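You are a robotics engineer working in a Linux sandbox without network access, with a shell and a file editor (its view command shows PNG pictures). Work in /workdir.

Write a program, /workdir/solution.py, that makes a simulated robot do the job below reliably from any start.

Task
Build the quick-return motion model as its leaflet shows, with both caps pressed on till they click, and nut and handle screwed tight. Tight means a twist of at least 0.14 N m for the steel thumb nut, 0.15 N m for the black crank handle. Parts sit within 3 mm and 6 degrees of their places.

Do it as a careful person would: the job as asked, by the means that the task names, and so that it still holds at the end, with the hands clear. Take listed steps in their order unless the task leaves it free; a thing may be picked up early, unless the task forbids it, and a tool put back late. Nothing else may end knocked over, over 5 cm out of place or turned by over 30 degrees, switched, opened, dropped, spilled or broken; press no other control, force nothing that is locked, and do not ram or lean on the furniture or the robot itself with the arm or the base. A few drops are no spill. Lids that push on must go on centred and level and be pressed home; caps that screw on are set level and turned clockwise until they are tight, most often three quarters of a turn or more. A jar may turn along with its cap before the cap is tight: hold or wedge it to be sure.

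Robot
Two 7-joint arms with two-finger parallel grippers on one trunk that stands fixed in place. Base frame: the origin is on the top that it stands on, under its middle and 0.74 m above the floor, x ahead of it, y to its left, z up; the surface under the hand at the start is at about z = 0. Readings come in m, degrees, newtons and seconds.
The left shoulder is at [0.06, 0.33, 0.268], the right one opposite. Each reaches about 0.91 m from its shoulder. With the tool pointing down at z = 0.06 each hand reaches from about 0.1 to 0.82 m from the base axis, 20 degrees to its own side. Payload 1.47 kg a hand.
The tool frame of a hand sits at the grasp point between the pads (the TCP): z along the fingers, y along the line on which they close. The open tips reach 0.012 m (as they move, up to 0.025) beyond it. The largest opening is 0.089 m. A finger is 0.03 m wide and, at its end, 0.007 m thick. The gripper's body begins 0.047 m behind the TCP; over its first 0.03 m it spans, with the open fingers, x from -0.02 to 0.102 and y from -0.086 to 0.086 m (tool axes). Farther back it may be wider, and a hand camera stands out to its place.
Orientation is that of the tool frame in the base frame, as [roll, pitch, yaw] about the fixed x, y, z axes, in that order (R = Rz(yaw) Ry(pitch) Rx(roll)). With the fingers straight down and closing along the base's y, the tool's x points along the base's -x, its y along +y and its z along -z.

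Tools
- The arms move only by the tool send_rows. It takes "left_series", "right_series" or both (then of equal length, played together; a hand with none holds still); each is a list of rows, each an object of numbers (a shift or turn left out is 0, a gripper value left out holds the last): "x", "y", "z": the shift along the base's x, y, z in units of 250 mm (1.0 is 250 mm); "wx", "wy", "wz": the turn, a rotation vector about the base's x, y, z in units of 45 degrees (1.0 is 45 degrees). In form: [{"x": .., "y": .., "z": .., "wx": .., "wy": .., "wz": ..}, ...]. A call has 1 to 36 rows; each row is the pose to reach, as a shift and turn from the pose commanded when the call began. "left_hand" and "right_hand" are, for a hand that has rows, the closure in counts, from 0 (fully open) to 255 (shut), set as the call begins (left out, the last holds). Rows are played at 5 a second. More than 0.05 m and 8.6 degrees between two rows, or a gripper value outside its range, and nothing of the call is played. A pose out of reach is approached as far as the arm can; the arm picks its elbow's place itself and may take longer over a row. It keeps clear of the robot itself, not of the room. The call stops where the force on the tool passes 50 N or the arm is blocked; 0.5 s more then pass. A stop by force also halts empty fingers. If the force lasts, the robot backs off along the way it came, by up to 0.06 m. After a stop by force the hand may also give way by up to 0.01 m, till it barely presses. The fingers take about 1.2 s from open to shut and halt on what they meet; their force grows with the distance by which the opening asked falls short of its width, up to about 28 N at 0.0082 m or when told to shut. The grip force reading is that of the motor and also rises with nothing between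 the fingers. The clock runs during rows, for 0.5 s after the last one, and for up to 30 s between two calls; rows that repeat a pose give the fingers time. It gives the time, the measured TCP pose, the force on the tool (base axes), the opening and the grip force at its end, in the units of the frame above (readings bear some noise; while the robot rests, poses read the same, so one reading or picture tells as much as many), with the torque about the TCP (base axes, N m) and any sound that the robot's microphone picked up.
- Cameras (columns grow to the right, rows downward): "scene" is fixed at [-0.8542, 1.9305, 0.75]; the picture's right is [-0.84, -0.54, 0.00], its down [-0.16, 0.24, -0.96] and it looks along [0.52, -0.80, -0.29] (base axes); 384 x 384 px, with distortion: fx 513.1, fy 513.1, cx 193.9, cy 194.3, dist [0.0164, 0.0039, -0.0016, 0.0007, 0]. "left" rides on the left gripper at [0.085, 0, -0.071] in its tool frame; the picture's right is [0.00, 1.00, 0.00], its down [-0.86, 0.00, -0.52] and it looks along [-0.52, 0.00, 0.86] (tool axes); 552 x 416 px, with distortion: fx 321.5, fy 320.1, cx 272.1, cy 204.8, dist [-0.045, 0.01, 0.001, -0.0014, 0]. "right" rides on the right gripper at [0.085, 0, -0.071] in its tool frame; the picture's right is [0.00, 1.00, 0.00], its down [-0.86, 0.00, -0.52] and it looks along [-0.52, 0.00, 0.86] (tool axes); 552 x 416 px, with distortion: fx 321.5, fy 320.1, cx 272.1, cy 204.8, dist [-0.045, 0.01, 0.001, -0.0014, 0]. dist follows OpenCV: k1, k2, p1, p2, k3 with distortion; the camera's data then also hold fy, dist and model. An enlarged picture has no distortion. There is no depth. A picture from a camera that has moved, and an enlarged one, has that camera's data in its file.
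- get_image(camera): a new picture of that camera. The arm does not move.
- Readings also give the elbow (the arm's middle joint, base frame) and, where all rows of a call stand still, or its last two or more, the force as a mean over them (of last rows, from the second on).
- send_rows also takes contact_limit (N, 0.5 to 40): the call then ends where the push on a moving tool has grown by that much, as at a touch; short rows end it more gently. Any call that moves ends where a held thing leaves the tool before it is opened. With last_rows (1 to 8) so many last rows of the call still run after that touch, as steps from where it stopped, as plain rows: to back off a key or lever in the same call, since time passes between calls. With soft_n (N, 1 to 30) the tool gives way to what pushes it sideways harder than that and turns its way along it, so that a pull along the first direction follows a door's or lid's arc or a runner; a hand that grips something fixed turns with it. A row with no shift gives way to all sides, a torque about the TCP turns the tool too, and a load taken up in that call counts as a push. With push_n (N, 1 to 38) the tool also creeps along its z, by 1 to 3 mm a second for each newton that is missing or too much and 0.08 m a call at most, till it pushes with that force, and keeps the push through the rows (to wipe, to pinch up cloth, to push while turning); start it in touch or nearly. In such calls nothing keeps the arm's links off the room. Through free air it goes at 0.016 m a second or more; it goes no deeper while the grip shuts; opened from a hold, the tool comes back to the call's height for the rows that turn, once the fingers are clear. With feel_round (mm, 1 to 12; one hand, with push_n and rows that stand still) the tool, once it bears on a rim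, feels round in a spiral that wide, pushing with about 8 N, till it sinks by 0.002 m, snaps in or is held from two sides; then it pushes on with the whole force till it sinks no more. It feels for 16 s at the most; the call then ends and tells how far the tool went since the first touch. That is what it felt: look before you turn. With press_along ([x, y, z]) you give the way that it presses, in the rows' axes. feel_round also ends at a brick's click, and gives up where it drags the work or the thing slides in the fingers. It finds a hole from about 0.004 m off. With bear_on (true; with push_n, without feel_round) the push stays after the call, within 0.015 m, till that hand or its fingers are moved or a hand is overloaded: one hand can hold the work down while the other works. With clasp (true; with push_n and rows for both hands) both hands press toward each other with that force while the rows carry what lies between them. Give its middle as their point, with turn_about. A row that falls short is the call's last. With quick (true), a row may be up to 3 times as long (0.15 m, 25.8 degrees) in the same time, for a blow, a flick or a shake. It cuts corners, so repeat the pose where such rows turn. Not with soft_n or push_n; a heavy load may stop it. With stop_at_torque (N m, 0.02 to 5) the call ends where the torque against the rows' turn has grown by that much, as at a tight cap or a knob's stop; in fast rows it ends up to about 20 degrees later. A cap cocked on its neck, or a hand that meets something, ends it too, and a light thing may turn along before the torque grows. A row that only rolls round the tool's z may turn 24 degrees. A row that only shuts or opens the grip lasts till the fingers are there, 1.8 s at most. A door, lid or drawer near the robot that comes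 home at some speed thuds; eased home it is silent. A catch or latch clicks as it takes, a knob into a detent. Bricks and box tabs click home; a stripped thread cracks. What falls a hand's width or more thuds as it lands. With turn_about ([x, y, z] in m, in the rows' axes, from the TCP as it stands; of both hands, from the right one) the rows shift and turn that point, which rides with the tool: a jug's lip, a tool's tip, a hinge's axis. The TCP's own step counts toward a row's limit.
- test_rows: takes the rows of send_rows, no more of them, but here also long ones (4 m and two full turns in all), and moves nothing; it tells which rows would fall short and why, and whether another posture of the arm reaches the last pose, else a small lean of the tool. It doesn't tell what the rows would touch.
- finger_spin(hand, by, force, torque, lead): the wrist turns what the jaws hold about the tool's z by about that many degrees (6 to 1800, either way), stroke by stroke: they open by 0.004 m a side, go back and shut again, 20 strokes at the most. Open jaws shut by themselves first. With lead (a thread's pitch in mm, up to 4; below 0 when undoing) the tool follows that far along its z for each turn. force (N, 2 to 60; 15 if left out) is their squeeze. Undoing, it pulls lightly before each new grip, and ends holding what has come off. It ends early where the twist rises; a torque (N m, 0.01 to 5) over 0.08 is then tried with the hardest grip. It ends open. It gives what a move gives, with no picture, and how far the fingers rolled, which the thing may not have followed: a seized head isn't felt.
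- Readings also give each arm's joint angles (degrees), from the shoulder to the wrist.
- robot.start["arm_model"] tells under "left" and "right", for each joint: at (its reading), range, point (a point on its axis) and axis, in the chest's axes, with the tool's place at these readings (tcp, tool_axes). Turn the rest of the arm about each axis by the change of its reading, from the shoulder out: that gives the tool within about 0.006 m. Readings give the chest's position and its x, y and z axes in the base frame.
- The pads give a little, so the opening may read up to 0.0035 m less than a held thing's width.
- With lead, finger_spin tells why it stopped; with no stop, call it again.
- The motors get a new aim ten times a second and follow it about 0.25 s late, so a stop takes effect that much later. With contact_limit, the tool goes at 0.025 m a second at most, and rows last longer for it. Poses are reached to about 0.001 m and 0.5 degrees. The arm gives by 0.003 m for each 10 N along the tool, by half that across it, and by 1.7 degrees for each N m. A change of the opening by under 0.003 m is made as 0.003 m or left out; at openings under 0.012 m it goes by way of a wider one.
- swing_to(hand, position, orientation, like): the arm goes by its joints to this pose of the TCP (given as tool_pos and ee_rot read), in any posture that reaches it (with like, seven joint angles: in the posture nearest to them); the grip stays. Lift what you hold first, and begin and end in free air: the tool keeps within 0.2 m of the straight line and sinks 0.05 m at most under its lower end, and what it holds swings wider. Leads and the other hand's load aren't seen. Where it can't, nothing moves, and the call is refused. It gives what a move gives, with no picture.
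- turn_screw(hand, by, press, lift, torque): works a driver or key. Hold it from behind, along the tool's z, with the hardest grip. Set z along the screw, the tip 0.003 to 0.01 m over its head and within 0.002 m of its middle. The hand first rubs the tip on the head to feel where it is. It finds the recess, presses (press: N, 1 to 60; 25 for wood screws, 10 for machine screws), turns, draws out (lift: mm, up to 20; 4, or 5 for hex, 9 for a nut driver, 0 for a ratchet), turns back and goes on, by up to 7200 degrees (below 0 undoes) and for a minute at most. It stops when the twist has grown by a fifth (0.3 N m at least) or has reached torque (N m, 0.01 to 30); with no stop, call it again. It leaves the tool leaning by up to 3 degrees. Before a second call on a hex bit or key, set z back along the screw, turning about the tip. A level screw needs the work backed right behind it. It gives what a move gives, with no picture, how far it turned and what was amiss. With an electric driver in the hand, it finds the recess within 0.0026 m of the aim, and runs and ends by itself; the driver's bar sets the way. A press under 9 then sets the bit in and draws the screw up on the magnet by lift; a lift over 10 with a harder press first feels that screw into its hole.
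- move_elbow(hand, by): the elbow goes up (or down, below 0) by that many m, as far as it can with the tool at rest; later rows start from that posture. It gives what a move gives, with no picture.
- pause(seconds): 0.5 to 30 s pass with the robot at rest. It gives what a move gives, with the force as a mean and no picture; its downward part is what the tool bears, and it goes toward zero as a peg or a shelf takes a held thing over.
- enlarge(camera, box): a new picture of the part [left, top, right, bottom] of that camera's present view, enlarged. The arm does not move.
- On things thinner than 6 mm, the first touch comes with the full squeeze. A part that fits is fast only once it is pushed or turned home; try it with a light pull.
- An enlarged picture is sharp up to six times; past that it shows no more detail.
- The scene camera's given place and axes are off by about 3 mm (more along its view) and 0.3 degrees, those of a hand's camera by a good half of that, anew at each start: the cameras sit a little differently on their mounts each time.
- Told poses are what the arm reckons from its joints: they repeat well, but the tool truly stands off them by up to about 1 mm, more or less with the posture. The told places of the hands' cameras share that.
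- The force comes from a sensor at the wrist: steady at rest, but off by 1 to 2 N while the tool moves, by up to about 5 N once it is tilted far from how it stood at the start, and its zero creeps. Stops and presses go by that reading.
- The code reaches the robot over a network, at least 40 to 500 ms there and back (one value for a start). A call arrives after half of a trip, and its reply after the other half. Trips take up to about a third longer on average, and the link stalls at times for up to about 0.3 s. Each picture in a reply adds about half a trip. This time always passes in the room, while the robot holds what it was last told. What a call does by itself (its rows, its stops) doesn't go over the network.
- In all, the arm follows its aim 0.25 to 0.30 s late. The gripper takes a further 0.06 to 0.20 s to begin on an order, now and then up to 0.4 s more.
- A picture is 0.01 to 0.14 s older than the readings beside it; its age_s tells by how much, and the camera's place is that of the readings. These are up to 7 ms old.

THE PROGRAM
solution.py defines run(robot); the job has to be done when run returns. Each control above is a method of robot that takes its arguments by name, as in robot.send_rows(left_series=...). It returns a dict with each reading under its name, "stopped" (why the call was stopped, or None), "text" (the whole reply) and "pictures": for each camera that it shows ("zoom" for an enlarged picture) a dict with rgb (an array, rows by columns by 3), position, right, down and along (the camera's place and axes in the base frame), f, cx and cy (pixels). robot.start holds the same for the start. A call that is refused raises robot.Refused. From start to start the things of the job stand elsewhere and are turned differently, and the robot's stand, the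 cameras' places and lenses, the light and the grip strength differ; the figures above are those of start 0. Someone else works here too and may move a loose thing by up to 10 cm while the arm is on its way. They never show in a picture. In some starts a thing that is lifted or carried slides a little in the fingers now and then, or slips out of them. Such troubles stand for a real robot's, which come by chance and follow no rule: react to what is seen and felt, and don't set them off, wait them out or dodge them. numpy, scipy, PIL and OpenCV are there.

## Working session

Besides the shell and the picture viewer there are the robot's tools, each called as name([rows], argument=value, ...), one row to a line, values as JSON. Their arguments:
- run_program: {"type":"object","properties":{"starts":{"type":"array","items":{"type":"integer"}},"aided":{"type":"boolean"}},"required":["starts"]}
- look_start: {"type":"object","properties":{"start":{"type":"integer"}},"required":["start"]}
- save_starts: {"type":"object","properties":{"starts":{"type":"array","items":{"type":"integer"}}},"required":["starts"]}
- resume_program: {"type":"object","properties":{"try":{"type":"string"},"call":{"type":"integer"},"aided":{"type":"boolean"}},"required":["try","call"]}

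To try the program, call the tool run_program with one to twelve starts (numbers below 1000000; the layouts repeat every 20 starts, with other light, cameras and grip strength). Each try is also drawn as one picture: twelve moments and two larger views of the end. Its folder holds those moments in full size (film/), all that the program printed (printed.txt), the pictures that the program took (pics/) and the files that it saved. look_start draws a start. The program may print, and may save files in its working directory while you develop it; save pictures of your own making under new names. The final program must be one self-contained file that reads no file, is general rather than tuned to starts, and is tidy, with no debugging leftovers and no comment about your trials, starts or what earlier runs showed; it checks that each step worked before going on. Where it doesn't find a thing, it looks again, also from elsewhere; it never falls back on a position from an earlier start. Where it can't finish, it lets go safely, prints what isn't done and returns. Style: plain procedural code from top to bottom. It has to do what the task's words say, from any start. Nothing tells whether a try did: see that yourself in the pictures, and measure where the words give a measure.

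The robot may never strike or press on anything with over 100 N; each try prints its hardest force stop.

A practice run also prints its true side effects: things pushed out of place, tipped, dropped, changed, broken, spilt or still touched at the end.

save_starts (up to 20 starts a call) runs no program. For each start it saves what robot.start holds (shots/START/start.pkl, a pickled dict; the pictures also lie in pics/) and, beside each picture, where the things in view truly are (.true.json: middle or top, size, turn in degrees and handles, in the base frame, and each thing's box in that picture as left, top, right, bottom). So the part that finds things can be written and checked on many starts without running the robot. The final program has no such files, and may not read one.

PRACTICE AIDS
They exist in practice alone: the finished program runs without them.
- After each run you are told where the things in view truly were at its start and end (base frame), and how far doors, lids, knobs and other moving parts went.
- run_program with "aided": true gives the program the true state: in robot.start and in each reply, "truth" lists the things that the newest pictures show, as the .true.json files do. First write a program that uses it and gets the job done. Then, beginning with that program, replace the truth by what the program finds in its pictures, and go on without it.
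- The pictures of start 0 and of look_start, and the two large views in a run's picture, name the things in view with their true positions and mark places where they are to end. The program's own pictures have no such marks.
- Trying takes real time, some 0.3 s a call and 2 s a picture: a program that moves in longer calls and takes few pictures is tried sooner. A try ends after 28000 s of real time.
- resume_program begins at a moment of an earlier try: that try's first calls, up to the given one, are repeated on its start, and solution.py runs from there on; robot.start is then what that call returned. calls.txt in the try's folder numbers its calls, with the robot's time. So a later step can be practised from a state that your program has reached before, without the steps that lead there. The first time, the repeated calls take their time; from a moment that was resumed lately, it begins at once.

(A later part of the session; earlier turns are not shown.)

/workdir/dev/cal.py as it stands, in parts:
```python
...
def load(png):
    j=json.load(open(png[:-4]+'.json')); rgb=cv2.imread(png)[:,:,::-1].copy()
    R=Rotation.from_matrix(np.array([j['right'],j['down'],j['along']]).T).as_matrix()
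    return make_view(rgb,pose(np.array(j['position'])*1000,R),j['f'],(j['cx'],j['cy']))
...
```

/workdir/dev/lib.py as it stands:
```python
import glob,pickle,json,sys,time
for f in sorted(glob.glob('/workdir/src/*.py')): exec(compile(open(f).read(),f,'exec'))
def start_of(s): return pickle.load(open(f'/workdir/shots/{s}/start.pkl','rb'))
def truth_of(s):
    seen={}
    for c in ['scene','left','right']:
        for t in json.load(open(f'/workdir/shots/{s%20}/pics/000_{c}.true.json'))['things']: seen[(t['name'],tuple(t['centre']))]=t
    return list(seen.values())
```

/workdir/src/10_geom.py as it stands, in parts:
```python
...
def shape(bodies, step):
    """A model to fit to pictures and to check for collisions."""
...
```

run_program(starts=[30,31,32,33,34,35,36,37,38,39], aided=true)

```text
start 30: the program ran to its end; ended at 19 s after 37 calls; force stops 0; side effects: none; picture: runs/014_start30/film.png
truly, at the start (base frame, m): motion board middle [0.246, -0.111, 0.028], turned 0.0 degrees; blue crank wheel middle [0.228, 0.209, 0.027], turned -38.0 degrees; orange timing pin middle [0.349, 0.282, 0.026], turned 86.0 degrees; yellow slotted arm middle [0.514, 0.269, 0.022], turned -3.0 degrees; brass slide block middle [0.528, 0.216, 0.01], turned -85.0 degrees; guide rail middle [0.213, -0.388, 0.015], turned 63.0 degrees; guide rail middle [0.495, -0.481, 0.015], turned -89.0 degrees; green ram middle [0.204, -0.451, 0.03], turned -90.0 degrees; black link middle [0.271, -0.533, 0.021], turned 0.0 degrees; curved red arrow middle [0.512, -0.399, 0.014], turned -15.0 degrees; double red arrow middle [0.369, -0.403, 0.014], turned -96.0 degrees; white push cap middle [0.186, 0.097, 0.007], turned -67.0 degrees; white push cap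 middle [0.346, 0.227, 0.015], turned 114.0 degrees; steel thumb nut middle [0.366, 0.121, 0.015], turned -101.0 degrees; black crank handle middle [0.295, 0.106, 0.019], turned -46.0 degrees; parts board middle [0.356, 0.175, 0.014], turned -90.0 degrees
truly, at the end (base frame, m): motion board middle [0.246, -0.111, 0.028], turned 0.0 degrees; blue crank wheel middle [0.228, 0.209, 0.027], turned -38.0 degrees; yellow slotted arm middle [0.514, 0.269, 0.022], turned -3.0 degrees; brass slide block middle [0.528, 0.216, 0.01], turned -85.0 degrees; guide rail middle [0.213, -0.388, 0.015], turned 63.0 degrees; guide rail middle [0.495, -0.481, 0.015], turned -89.0 degrees; green ram middle [0.204, -0.451, 0.03], turned -90.0 degrees; black link middle [0.271, -0.533, 0.021], turned 0.0 degrees; curved red arrow middle [0.512, -0.399, 0.014], turned -15.0 degrees; double red arrow middle [0.369, -0.403, 0.014], turned -96.0 degrees; white push cap middle [0.186, 0.097, 0.007], turned -67.0 degrees; steel thumb nut middle [0.366, 0.121, 0.015], turned -101.0 degrees; black crank handle middle [0.295, 0.106, 0.019], turned -46.0 degrees; parts board middle [0.356, 0.175, 0.014], turned -90.0 degrees; parts board middle [0.356, -0.455, 0.009], turned -90.0 degrees; motion model leaflet middle [0.626, -0.14, 0.133], turned -90.0 degrees
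101  63  135  78  135  24.743041038513184

start 31: the program ran to its end; ended at 26 s after 37 calls; force stops 0; side effects: none; picture: runs/014_start31/film.png
truly, at the start (base frame, m): motion board middle [0.302, -0.085, 0.028], turned -92.0 degrees; blue crank wheel middle [0.243, 0.17, 0.027], turned -85.0 degrees; orange timing pin middle [0.458, 0.182, 0.026], turned 171.0 degrees; yellow slotted arm middle [0.247, 0.285, 0.02], turned 16.0 degrees; brass slide block middle [0.5, 0.252, 0.01], turned -131.0 degrees; guide rail middle [0.207, -0.434, 0.015], turned -39.0 degrees; green ram middle [0.406, -0.263, 0.016], turned 117.0 degrees; black link middle [0.232, -0.527, 0.021], turned 5.0 degrees; curved red arrow middle [0.321, -0.409, 0.014], turned 55.0 degrees; double red arrow middle [0.416, -0.522, 0.014], turned 21.0 degrees; white push cap middle [0.349, 0.186, 0.015], turned 68.0 degrees; white push cap middle [0.24, 0.256, 0.015], turned 58.0 degrees; steel thumb nut middle [0.238, 0.362, 0.015], turned -121.0 degrees; black crank handle middle [0.344, 0.384, 0.015], turned -176.0 degrees; parts board middle [0.311, -0.442, 0.009], turned -85.0 degrees; motion model leaflet middle [0.61, -0.137, 0.133], turned -85.0 degrees
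truly, at the end (base frame, m): motion board middle [0.302, -0.085, 0.028], turned -92.0 degrees; blue crank wheel middle [0.243, 0.17, 0.027], turned -85.0 degrees; orange timing pin middle [0.458, 0.182, 0.026], turned 171.0 degrees; yellow slotted arm middle [0.247, 0.285, 0.02], turned 16.0 degrees; brass slide block middle [0.5, 0.252, 0.01], turned -131.0 degrees; guide rail middle [0.207, -0.434, 0.015], turned -39.0 degrees; green ram middle [0.406, -0.263, 0.016], turned 117.0 degrees; black link middle [0.232, -0.527, 0.021], turned 5.0 degrees; curved red arrow middle [0.321, -0.409, 0.014], turned 55.0 degrees; double red arrow middle [0.416, -0.522, 0.014], turned 21.0 degrees; white push cap middle [0.349, 0.186, 0.015], turned 68.0 degrees; white push cap middle [0.24, 0.256, 0.015], turned 58.0 degrees; steel thumb nut middle [0.238, 0.362, 0.015], turned -121.0 degrees; parts board middle [0.311, -0.442, 0.009], turned -85.0 degrees; parts board middle [0.33, 0.24, 0.014], turned -85.0 degrees; motion model leaflet middle [0.61, -0.137, 0.133], turned -85.0 degrees
111  25  132  67  134  29.84317183494568

start 32: the program ran to its end; ended at 29 s after 37 calls; force stops 0; side effects: none; picture: runs/014_start32/film.png
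truly, at the start (base frame, m): motion board middle [0.321, 0.157, 0.028], turned -90.0 degrees; blue crank wheel middle [0.187, 0.447, 0.027], turned -133.0 degrees; orange timing pin middle [0.257, 0.535, 0.026], turned 159.0 degrees; yellow slotted arm middle [0.219, 0.587, 0.025], turned 176.0 degrees; brass slide block middle [0.482, 0.467, 0.013], turned 153.0 degrees; guide rail middle [0.192, -0.172, 0.015], turned -2.0 degrees; guide rail middle [0.338, -0.325, 0.013], turned -114.0 degrees; green ram middle [0.393, -0.237, 0.03], turned -50.0 degrees; black link middle [0.263, -0.265, 0.021], turned 3.0 degrees; curved red arrow middle [0.287, -0.178, 0.014], turned -54.0 degrees; double red arrow middle [0.238, -0.073, 0.014], turned 94.0 degrees; white push cap middle [0.467, 0.58, 0.015], turned -134.0 degrees; white push cap middle [0.443, 0.436, 0.015], turned -25.0 degrees; steel thumb nut middle [0.403, 0.568, 0.015], turned 125.0 degrees; black crank handle middle [0.372, 0.475, 0.019], turned 164.0 degrees; motion model leaflet middle [0.629, 0.204, 0.133], turned -90.0 degrees
truly, at the end (base frame, m): motion board middle [0.321, 0.157, 0.028], turned -90.0 degrees; blue crank wheel middle [0.187, 0.447, 0.027], turned -133.0 degrees; orange timing pin middle [0.257, 0.535, 0.026], turned 159.0 degrees; yellow slotted arm middle [0.219, 0.587, 0.025], turned 176.0 degrees; brass slide block middle [0.482, 0.467, 0.013], turned 153.0 degrees; guide rail middle [0.192, -0.172, 0.015], turned -2.0 degrees; guide rail middle [0.338, -0.325, 0.013], turned -114.0 degrees; green ram middle [0.393, -0.237, 0.03], turned -50.0 degrees; black link middle [0.263, -0.265, 0.021], turned 3.0 degrees; curved red arrow middle [0.287, -0.178, 0.014], turned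 -54.0 degrees; double red arrow middle [0.238, -0.073, 0.014], turned 94.0 degrees; white push cap middle [0.467, 0.58, 0.015], turned -134.0 degrees; white push cap middle [0.443, 0.436, 0.015], turned -25.0 degrees; steel thumb nut middle [0.403, 0.568, 0.015], turned 125.0 degrees; black crank handle middle [0.372, 0.475, 0.019], turned 164.0 degrees; parts board middle [0.333, 0.522, 0.014], turned -91.0 degrees
-13  122  25  136  82  30.556349754333496

start 33: the program ran to its end; ended at 36 s after 38 calls; force stops 0; side effects: none; picture: runs/014_start33/film.png
truly, at the start (base frame, m): motion board middle [0.316, -0.043, 0.028], turned -87.0 degrees; blue crank wheel middle [0.187, 0.204, 0.026], turned -21.0 degrees; orange timing pin middle [0.481, 0.272, 0.026], turned -107.0 degrees; yellow slotted arm middle [0.25, 0.309, 0.02], turned 174.0 degrees; brass slide block middle [0.401, 0.36, 0.013], turned -69.0 degrees; guide rail middle [0.284, -0.255, 0.015], turned -90.0 degrees; guide rail middle [0.353, -0.469, 0.015], turned -85.0 degrees; green ram middle [0.247, -0.313, 0.03], turned -13.0 degrees; black link middle [0.271, -0.433, 0.021], turned 0.0 degrees; curved red arrow middle [0.355, -0.343, 0.014], turned -134.0 degrees; double red arrow middle [0.512, -0.325, 0.014], turned -8.0 degrees; white push cap middle [0.42, 0.181, 0.015], turned -107.0 degrees; white push cap middle [0.255, 0.309, 0.015], turned -102.0 degrees; steel thumb nut middle [0.525, 0.305, 0.009], turned -6.0 degrees; black crank handle middle [0.409, 0.274, 0.019], turned -52.0 degrees; motion model leaflet middle [0.626, -0.04, 0.133], turned -90.0 degrees
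truly, at the end (base frame, m): motion board middle [0.316, -0.043, 0.028], turned -87.0 degrees; blue crank wheel middle [0.187, 0.204, 0.026], turned -21.0 degrees; orange timing pin middle [0.481, 0.272, 0.026], turned -107.0 degrees; yellow slotted arm middle [0.25, 0.309, 0.02], turned 174.0 degrees; brass slide block middle [0.401, 0.36, 0.013], turned -69.0 degrees; guide rail middle [0.284, -0.255, 0.015], turned -90.0 degrees; guide rail middle [0.353, -0.469, 0.015], turned -85.0 degrees; green ram middle [0.247, -0.313, 0.03], turned -13.0 degrees; black link middle [0.271, -0.433, 0.021], turned 0.0 degrees; curved red arrow middle [0.355, -0.343, 0.014], turned -134.0 degrees; double red arrow middle [0.512, -0.325, 0.014], turned -8.0 degrees; white push cap middle [0.42, 0.181, 0.015], turned -107.0 degrees; white push cap middle [0.255, 0.309, 0.015], turned -102.0 degrees; steel thumb nut middle [0.525, 0.305, 0.009], turned -6.0 degrees; black crank handle middle [0.409, 0.274, 0.019], turned -52.0 degrees; parts board middle [0.356, -0.355, 0.009], turned -90.0 degrees
36  98  90  95  136  82  35.14725708961487

start 34: the program ran to its end; ended at 25 s after 38 calls; force stops 0; side effects: none; picture: runs/014_start34/film.png
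truly, at the start (base frame, m): motion board middle [0.311, -0.04, 0.028], turned -90.0 degrees; blue crank wheel middle [0.188, 0.192, 0.026], turned 39.0 degrees; orange timing pin middle [0.386, 0.227, 0.026], turned 20.0 degrees; yellow slotted arm middle [0.315, 0.365, 0.027], turned 22.0 degrees; brass slide block middle [0.305, 0.187, 0.013], turned -130.0 degrees; guide rail middle [0.174, -0.296, 0.006], turned -138.0 degrees; guide rail middle [0.318, -0.23, 0.015], turned 92.0 degrees; green ram middle [0.405, -0.306, 0.03], turned 179.0 degrees; black link middle [0.271, -0.433, 0.021], turned 0.0 degrees; curved red arrow middle [0.512, -0.357, 0.014], turned -71.0 degrees; double red arrow middle [0.392, -0.422, 0.014], turned 140.0 degrees; white push cap middle [0.322, 0.288, 0.015], turned 93.0 degrees; white push cap middle [0.339, 0.248, 0.015], turned 111.0 degrees; steel thumb nut middle [0.523, 0.341, 0.01], turned -103.0 degrees; black crank handle middle [0.46, 0.135, 0.015], turned 71.0 degrees; parts board middle [0.356, 0.275, 0.014], turned -90.0 degrees
truly, at the end (base frame, m): motion board middle [0.311, -0.04, 0.028], turned -90.0 degrees; blue crank wheel middle [0.188, 0.192, 0.026], turned 39.0 degrees; orange timing pin middle [0.386, 0.227, 0.026], turned 20.0 degrees; yellow slotted arm middle [0.315, 0.365, 0.027], turned 22.0 degrees; brass slide block middle [0.305, 0.187, 0.013], turned -130.0 degrees; guide rail middle [0.174, -0.296, 0.006], turned -138.0 degrees; guide rail middle [0.318, -0.23, 0.015], turned 92.0 degrees; green ram middle [0.405, -0.306, 0.03], turned 179.0 degrees; black link middle [0.271, -0.433, 0.021], turned 0.0 degrees; curved red arrow middle [0.512, -0.357, 0.014], turned -71.0 degrees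; double red arrow middle [0.392, -0.422, 0.014], turned 140.0 degrees; white push cap middle [0.322, 0.288, 0.015], turned 93.0 degrees; white push cap middle [0.339, 0.248, 0.015], turned 111.0 degrees; steel thumb nut middle [0.523, 0.341, 0.01], turned -103.0 degrees; black crank handle middle [0.46, 0.135, 0.015], turned 71.0 degrees; parts board middle [0.356, -0.355, 0.009], turned -90.0 degrees
90  129  87  92  134  82  28.326892852783203

start 35: the program ran to its end; ended at 36 s after 37 calls; force stops 0; side effects: none; picture: runs/014_start35/film.png
truly, at the start (base frame, m): motion board middle [0.279, -0.1, 0.028], turned -90.0 degrees; blue crank wheel middle [0.247, 0.252, 0.027], turned 112.0 degrees; orange timing pin middle [0.489, 0.318, 0.026], turned -77.0 degrees; yellow slotted arm middle [0.4, 0.393, 0.02], turned -3.0 degrees; brass slide block middle [0.461, 0.248, 0.013], turned -139.0 degrees; guide rail middle [0.239, -0.396, 0.015], turned 79.0 degrees; guide rail middle [0.396, -0.364, 0.015], turned 4.0 degrees; green ram middle [0.342, -0.36, 0.03], turned 82.0 degrees; black link middle [0.265, -0.486, 0.021], turned 1.0 degrees; curved red arrow middle [0.355, -0.544, 0.012], turned -160.0 degrees; double red arrow middle [0.477, -0.437, 0.014], turned 62.0 degrees; white push cap middle [0.459, 0.173, 0.015], turned -93.0 degrees; white push cap middle [0.336, 0.338, 0.015], turned -116.0 degrees; steel thumb nut middle [0.337, 0.274, 0.015], turned -15.0 degrees; black crank handle middle [0.405, 0.176, 0.019], turned 168.0 degrees; motion model leaflet middle [0.626, -0.09, 0.133], turned -90.0 degrees
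truly, at the end (base frame, m): motion board middle [0.279, -0.1, 0.028], turned -90.0 degrees; blue crank wheel middle [0.247, 0.252, 0.027], turned 112.0 degrees; orange timing pin middle [0.489, 0.318, 0.026], turned -77.0 degrees; yellow slotted arm middle [0.4, 0.393, 0.02], turned -3.0 degrees; brass slide block middle [0.461, 0.248, 0.013], turned -139.0 degrees; guide rail middle [0.239, -0.396, 0.015], turned 79.0 degrees; guide rail middle [0.396, -0.364, 0.015], turned 4.0 degrees; green ram middle [0.342, -0.36, 0.03], turned 82.0 degrees; black link middle [0.265, -0.486, 0.021], turned 1.0 degrees; curved red arrow middle [0.355, -0.544, 0.012], turned -160.0 degrees; double red arrow middle [0.477, -0.437, 0.014], turned 62.0 degrees; white push cap middle [0.459, 0.173, 0.015], turned -93.0 degrees; white push cap middle [0.336, 0.338, 0.015], turned -116.0 degrees; steel thumb nut middle [0.337, 0.274, 0.015], turned -15.0 degrees; black crank handle middle [0.405, 0.176, 0.019], turned 168.0 degrees; parts board middle [0.349, -0.407, 0.009], turned -89.0 degrees
88  98  136  78  136  34.845420122146606

start 36: the program ran to its end; ended at 30 s after 37 calls; force stops 0; side effects: none; picture: runs/014_start36/film.png
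truly, at the start (base frame, m): motion board middle [0.285, -0.088, 0.028], turned -85.0 degrees; blue crank wheel middle [0.264, 0.163, 0.027], turned -90.0 degrees; orange timing pin middle [0.189, 0.112, 0.018], turned 175.0 degrees; yellow slotted arm middle [0.434, 0.255, 0.02], turned 27.0 degrees; brass slide block middle [0.499, 0.165, 0.013], turned -62.0 degrees; guide rail middle [0.284, -0.305, 0.015], turned -90.0 degrees; guide rail middle [0.504, -0.461, 0.015], turned -51.0 degrees; green ram middle [0.368, -0.422, 0.03], turned 141.0 degrees; black link middle [0.271, -0.483, 0.021], turned 0.0 degrees; curved red arrow middle [0.507, -0.366, 0.014], turned 29.0 degrees; double red arrow middle [0.355, -0.541, 0.013], turned 177.0 degrees; white push cap middle [0.479, 0.112, 0.015], turned -47.0 degrees; white push cap middle [0.404, 0.197, 0.015], turned 94.0 degrees; steel thumb nut middle [0.245, 0.259, 0.015], turned 36.0 degrees; black crank handle middle [0.441, 0.366, 0.015], turned 137.0 degrees; parts board middle [0.356, -0.405, 0.009], turned -90.0 degrees
truly, at the end (base frame, m): motion board middle [0.285, -0.088, 0.028], turned -85.0 degrees; blue crank wheel middle [0.264, 0.163, 0.027], turned -90.0 degrees; orange timing pin middle [0.189, 0.112, 0.018], turned 175.0 degrees; yellow slotted arm middle [0.434, 0.255, 0.02], turned 27.0 degrees; brass slide block middle [0.499, 0.165, 0.013], turned -62.0 degrees; guide rail middle [0.284, -0.305, 0.015], turned -90.0 degrees; guide rail middle [0.504, -0.461, 0.015], turned -51.0 degrees; green ram middle [0.368, -0.422, 0.03], turned 141.0 degrees; black link middle [0.271, -0.483, 0.021], turned 0.0 degrees; curved red arrow middle [0.507, -0.366, 0.014], turned 29.0 degrees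; double red arrow middle [0.355, -0.541, 0.013], turned 177.0 degrees; white push cap middle [0.479, 0.112, 0.015], turned -47.0 degrees; white push cap middle [0.404, 0.197, 0.015], turned 94.0 degrees; steel thumb nut middle [0.245, 0.259, 0.015], turned 36.0 degrees; black crank handle middle [0.441, 0.366, 0.015], turned 137.0 degrees; parts board middle [0.356, 0.225, 0.014], turned -90.0 degrees
111  66  135  70  135  32.31322002410889

start 37: the program ran to its end; ended at 24 s after 37 calls; force stops 0; side effects: none; picture: runs/014_start37/film.png
truly, at the start (base frame, m): motion board middle [0.293, -0.136, 0.028], turned -91.0 degrees; blue crank wheel middle [0.188, 0.158, 0.027], turned -98.0 degrees; orange timing pin middle [0.378, 0.043, 0.018], turned -12.0 degrees; yellow slotted arm middle [0.307, 0.348, 0.02], turned -14.0 degrees; brass slide block middle [0.248, 0.262, 0.013], turned 48.0 degrees; guide rail middle [0.213, -0.402, 0.015], turned -62.0 degrees; guide rail middle [0.33, -0.474, 0.015], turned 126.0 degrees; green ram middle [0.376, -0.372, 0.03], turned 139.0 degrees; black link middle [0.228, -0.549, 0.021], turned -8.0 degrees; curved red arrow middle [0.462, -0.444, 0.014], turned -4.0 degrees; double red arrow middle [0.411, -0.589, 0.014], turned -6.0 degrees; white push cap middle [0.284, 0.097, 0.015], turned 119.0 degrees; white push cap middle [0.479, 0.275, 0.015], turned 19.0 degrees; steel thumb nut middle [0.428, 0.075, 0.015], turned 4.0 degrees; black crank handle middle [0.277, 0.138, 0.019], turned -170.0 degrees; motion model leaflet middle [0.628, -0.074, 0.133], turned -91.0 degrees
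truly, at the end (base frame, m): motion board middle [0.293, -0.136, 0.028], turned -91.0 degrees; blue crank wheel middle [0.188, 0.158, 0.027], turned -98.0 degrees; orange timing pin middle [0.378, 0.043, 0.018], turned -12.0 degrees; yellow slotted arm middle [0.307, 0.348, 0.02], turned -14.0 degrees; guide rail middle [0.213, -0.402, 0.015], turned -62.0 degrees; guide rail middle [0.33, -0.474, 0.015], turned 126.0 degrees; green ram middle [0.376, -0.372, 0.03], turned 139.0 degrees; black link middle [0.228, -0.549, 0.021], turned -8.0 degrees; curved red arrow middle [0.462, -0.444, 0.014], turned -4.0 degrees; double red arrow middle [0.411, -0.589, 0.014], turned -6.0 degrees; white push cap middle [0.284, 0.097, 0.015], turned 119.0 degrees; white push cap middle [0.479, 0.275, 0.015], turned 19.0 degrees; steel thumb nut middle [0.428, 0.075, 0.015], turned 4.0 degrees; black crank handle middle [0.277, 0.138, 0.019], turned -170.0 degrees; parts board middle [0.323, -0.483, 0.009], turned -98.0 degrees; parts board middle [0.315, 0.217, 0.014], turned -97.0 degrees
-21  88  135  78  134  28.861287355422974

start 38: the program ran to its end; ended at 37 s after 37 calls; force stops 0; side effects: none; picture: runs/014_start38/film.png
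truly, at the start (base frame, m): motion board middle [0.325, -0.067, 0.028], turned 3.0 degrees; blue crank wheel middle [0.187, 0.235, 0.027], turned -95.0 degrees; orange timing pin middle [0.29, 0.148, 0.026], turned 163.0 degrees; yellow slotted arm middle [0.252, 0.342, 0.025], turned 174.0 degrees; brass slide block middle [0.363, 0.22, 0.013], turned 31.0 degrees; guide rail middle [0.239, -0.281, 0.015], turned -80.0 degrees; guide rail middle [0.525, -0.405, 0.007], turned -2.0 degrees; green ram middle [0.435, -0.441, 0.03], turned 6.0 degrees; black link middle [0.259, -0.459, 0.021], turned 10.0 degrees; curved red arrow middle [0.369, -0.245, 0.014], turned 144.0 degrees; double red arrow middle [0.356, -0.412, 0.014], turned -172.0 degrees; white push cap middle [0.289, 0.227, 0.015], turned 36.0 degrees; steel thumb nut middle [0.513, 0.241, 0.007], turned -113.0 degrees; black crank handle middle [0.432, 0.353, 0.019], turned 81.0 degrees; motion model leaflet middle [0.626, -0.032, 0.133], turned -90.0 degrees; parts board middle [0.309, 0.269, 0.014], turned -90.0 degrees
truly, at the end (base frame, m): motion board middle [0.325, -0.067, 0.028], turned 3.0 degrees; blue crank wheel middle [0.187, 0.235, 0.027], turned -95.0 degrees; orange timing pin middle [0.29, 0.148, 0.026], turned 163.0 degrees; yellow slotted arm middle [0.252, 0.342, 0.025], turned 174.0 degrees; brass slide block middle [0.363, 0.22, 0.013], turned 31.0 degrees; guide rail middle [0.239, -0.281, 0.015], turned -80.0 degrees; guide rail middle [0.525, -0.405, 0.007], turned -2.0 degrees; green ram middle [0.435, -0.441, 0.03], turned 6.0 degrees; black link middle [0.259, -0.459, 0.021], turned 10.0 degrees; curved red arrow middle [0.369, -0.245, 0.014], turned 144.0 degrees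; double red arrow middle [0.356, -0.412, 0.014], turned -172.0 degrees; white push cap middle [0.256, 0.114, 0.007], turned 19.0 degrees; white push cap middle [0.289, 0.227, 0.015], turned 36.0 degrees; steel thumb nut middle [0.513, 0.241, 0.007], turned -113.0 degrees; black crank handle middle [0.432, 0.353, 0.019], turned 81.0 degrees; parts board middle [0.328, -0.367, 0.009], turned -80.0 degrees
88  125  114  49  135  34.19406485557556

start 39: the program ran to its end; ended at 26 s after 37 calls; force stops 0; side effects: none; picture: runs/014_start39/film.png
truly, at the start (base frame, m): motion board middle [0.287, -0.146, 0.028], turned -92.0 degrees; blue crank wheel middle [0.193, 0.136, 0.027], turned 46.0 degrees; orange timing pin middle [0.363, 0.063, 0.026], turned 147.0 degrees; yellow slotted arm middle [0.321, 0.322, 0.02], turned 108.0 degrees; brass slide block middle [0.352, 0.119, 0.013], turned 1.0 degrees; guide rail middle [0.487, -0.555, 0.015], turned 177.0 degrees; guide rail middle [0.312, -0.381, 0.015], turned 90.0 degrees; green ram middle [0.297, -0.425, 0.03], turned -109.0 degrees; black link middle [0.271, -0.533, 0.021], turned 0.0 degrees; curved red arrow middle [0.473, -0.43, 0.014], turned 43.0 degrees; double red arrow middle [0.194, -0.444, 0.014], turned 159.0 degrees; white push cap middle [0.409, 0.15, 0.015], turned 109.0 degrees; white push cap middle [0.302, 0.174, 0.015], turned 92.0 degrees; steel thumb nut middle [0.456, 0.118, 0.015], turned 107.0 degrees; black crank handle middle [0.436, 0.251, 0.019], turned -61.0 degrees; motion model leaflet middle [0.626, -0.14, 0.133], turned -90.0 degrees
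truly, at the end (base frame, m): motion board middle [0.287, -0.146, 0.028], turned -92.0 degrees; blue crank wheel middle [0.193, 0.136, 0.027], turned 46.0 degrees; orange timing pin middle [0.363, 0.063, 0.026], turned 147.0 degrees; yellow slotted arm middle [0.321, 0.322, 0.02], turned 108.0 degrees; brass slide block middle [0.352, 0.119, 0.013], turned 1.0 degrees; guide rail middle [0.487, -0.555, 0.015], turned 177.0 degrees; guide rail middle [0.312, -0.381, 0.015], turned 90.0 degrees; green ram middle [0.297, -0.425, 0.03], turned -109.0 degrees; black link middle [0.271, -0.533, 0.021], turned 0.0 degrees; curved red arrow middle [0.473, -0.43, 0.014], turned 43.0 degrees; double red arrow middle [0.194, -0.444, 0.014], turned 159.0 degrees; white push cap middle [0.409, 0.15, 0.015], turned 109.0 degrees; white push cap middle [0.302, 0.174, 0.015], turned 92.0 degrees; steel thumb nut middle [0.456, 0.118, 0.015], turned 107.0 degrees; black crank handle middle [0.436, 0.251, 0.019], turned -61.0 degrees; parts board middle [0.356, -0.455, 0.009], turned -90.0 degrees
122  95  135  78  136  29.37164282798767
```

```bash
cd /workdir && mkdir -p data && for s in $(seq 20 39); do cp runs/01[34]_start$s/survey.pkl data/survey$s.pkl; done; cat > /tmp/t.py <<'EOF'
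exec(open('/workdir/dev/lib.py').read())
d=pickle.load(open('data/survey21.pkl','rb')); ims=[]
for v in sorted(d['views'],key=lambda v:v['y']):
    im=np.clip(v['rgb'].astype(np.float32),0,255); im[v['free']==0]*=(1,.5,1); print(im.shape); ims.append(cv2.resize(im[:,:,::-1].astype(np.uint8),(640,700),interpolation=cv2.INTER_AREA))
ims.append(cv2.resize(d['fingers'][0][0][:,:,::-1],(640,700)))
cv2.imwrite('v/a.png',np.vstack([np.hstack(ims[:3]),np.hstack(ims[3:6])]))
EOF
python3 /tmp/t.py
```

```text
(1189, 1073, 3)
(1190, 1066, 3)
(1190, 1074, 3)
(1189, 1073, 3)
(1189, 1073, 3)
```

View /workdir/v/a.png

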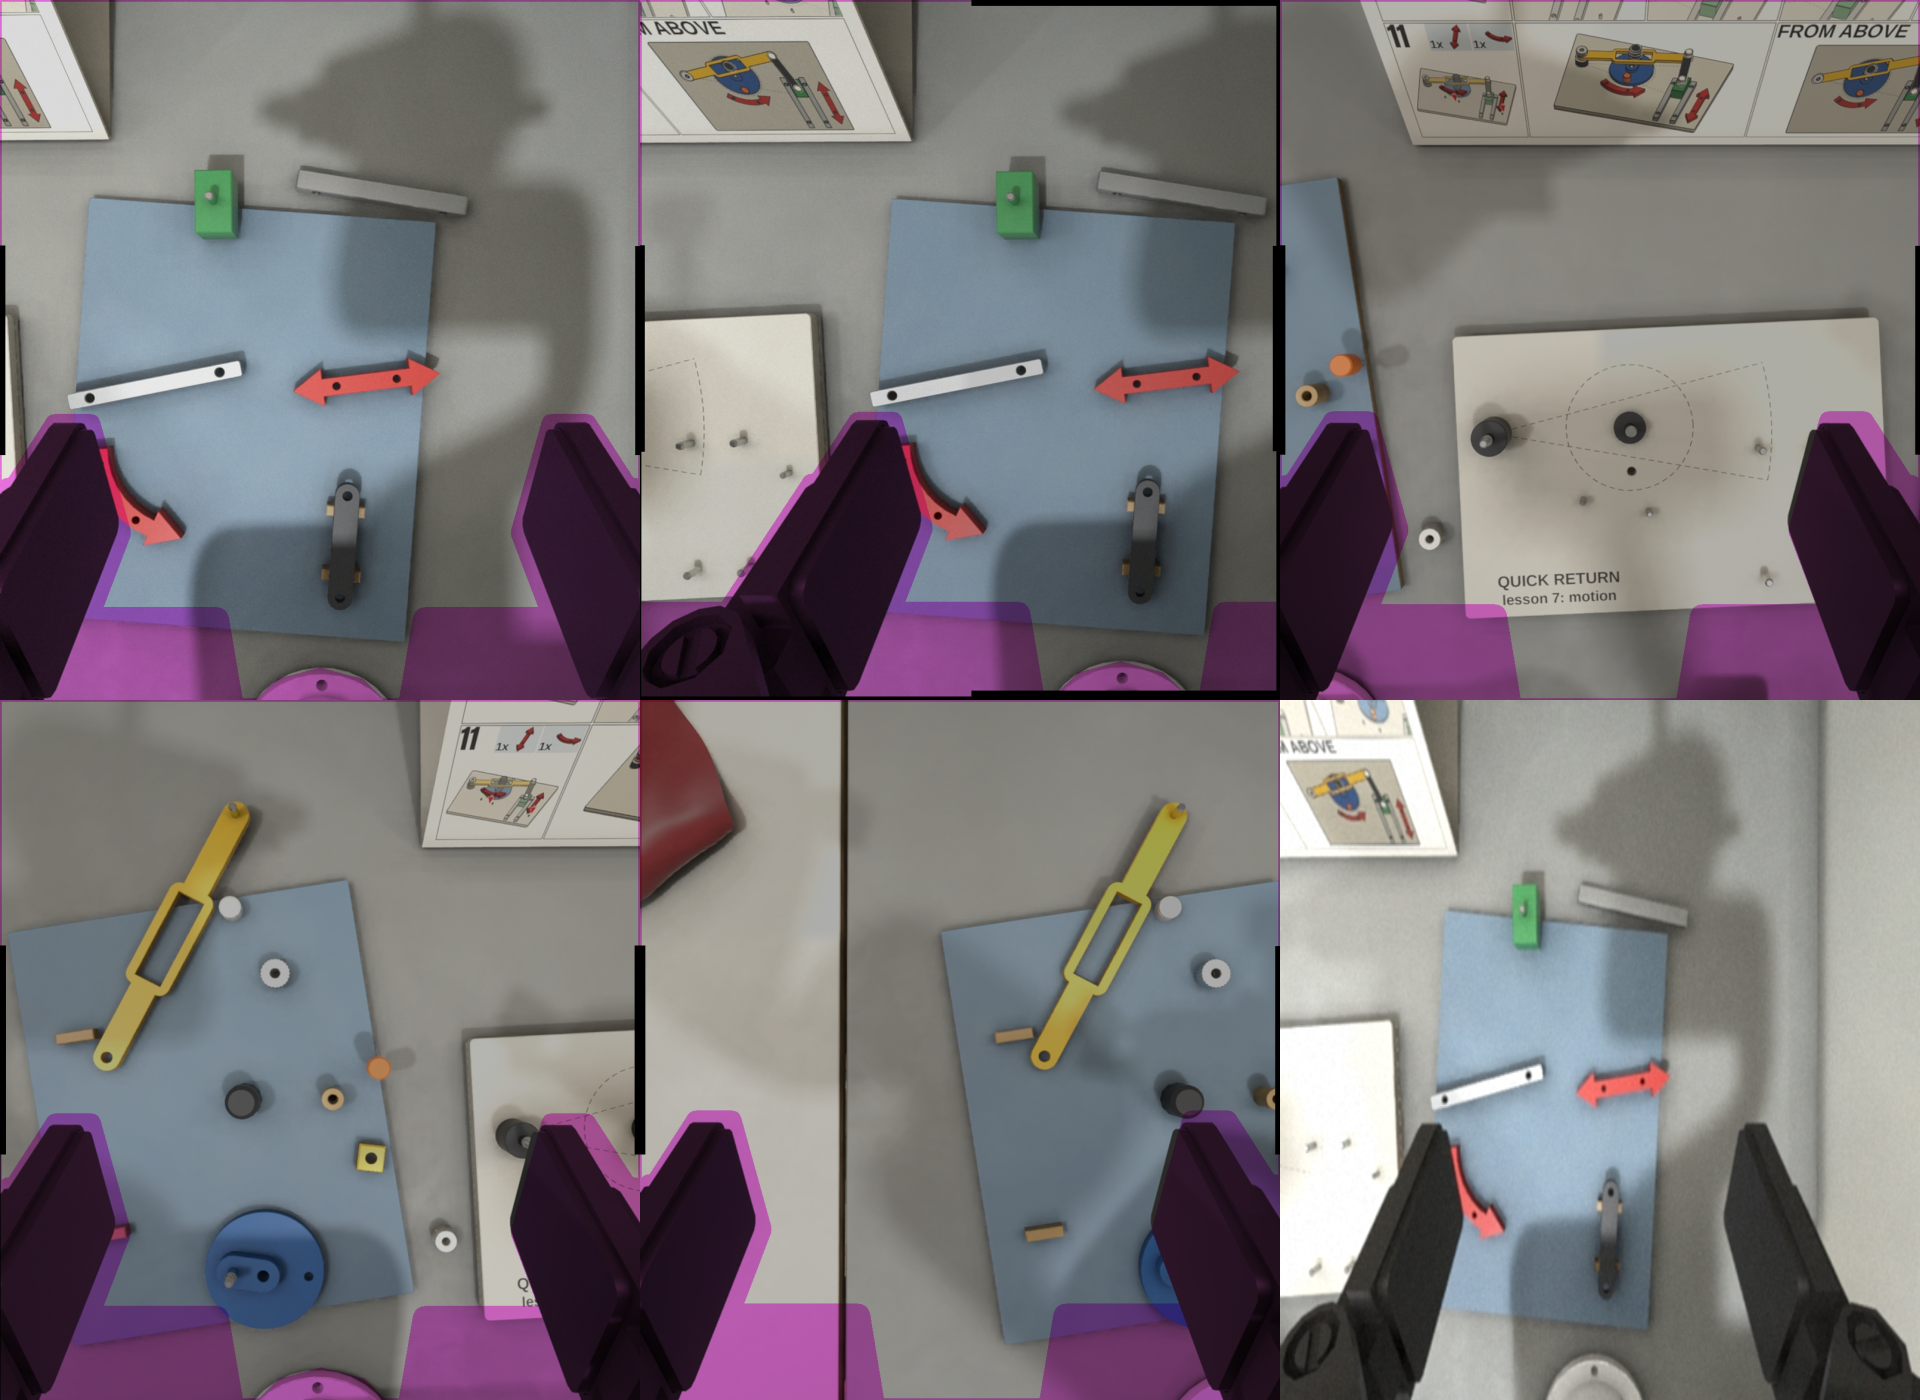

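```bash
cd /workdir && cat > /tmp/t.py <<'EOF'
exec(open('/workdir/dev/lib.py').read())
ims=[]
for s in (21,26,33,38):
    d=pickle.load(open(f'data/survey{s}.pkl','rb'))
    im=d['fingers'][1][0][220:,:,::-1].astype(np.float32); print(d['fingers'][1][2:4],d['fingers'][1][5])
    ims.append(cv2.resize((255*(im/255)**0.55).astype(np.uint8),None,fx=1.7,fy=1.7,interpolation=cv2.INTER_CUBIC))
v=d['views'][0]; im=v['rgb'][680:,:,::-1].astype(np.float32); im=(255*(np.clip(im,0,255)/255)**0.5).astype(np.uint8)
im=cv2.resize(im,(1876,int(im.shape[0]*1876/im.shape[1])))
cv2.imwrite('v/a.png',np.vstack([np.hstack(ims[:2]),np.hstack(ims[2:]),im]))
EOF
python3 /tmp/t.py
```

```text
(306.9, array([270.5, 205.9])) 88.8
(306.9, array([270.5, 205.9])) 88.7
(306.9, array([270.5, 205.9])) 88.8
(306.9, array([270.5, 205.9])) 88.9
```

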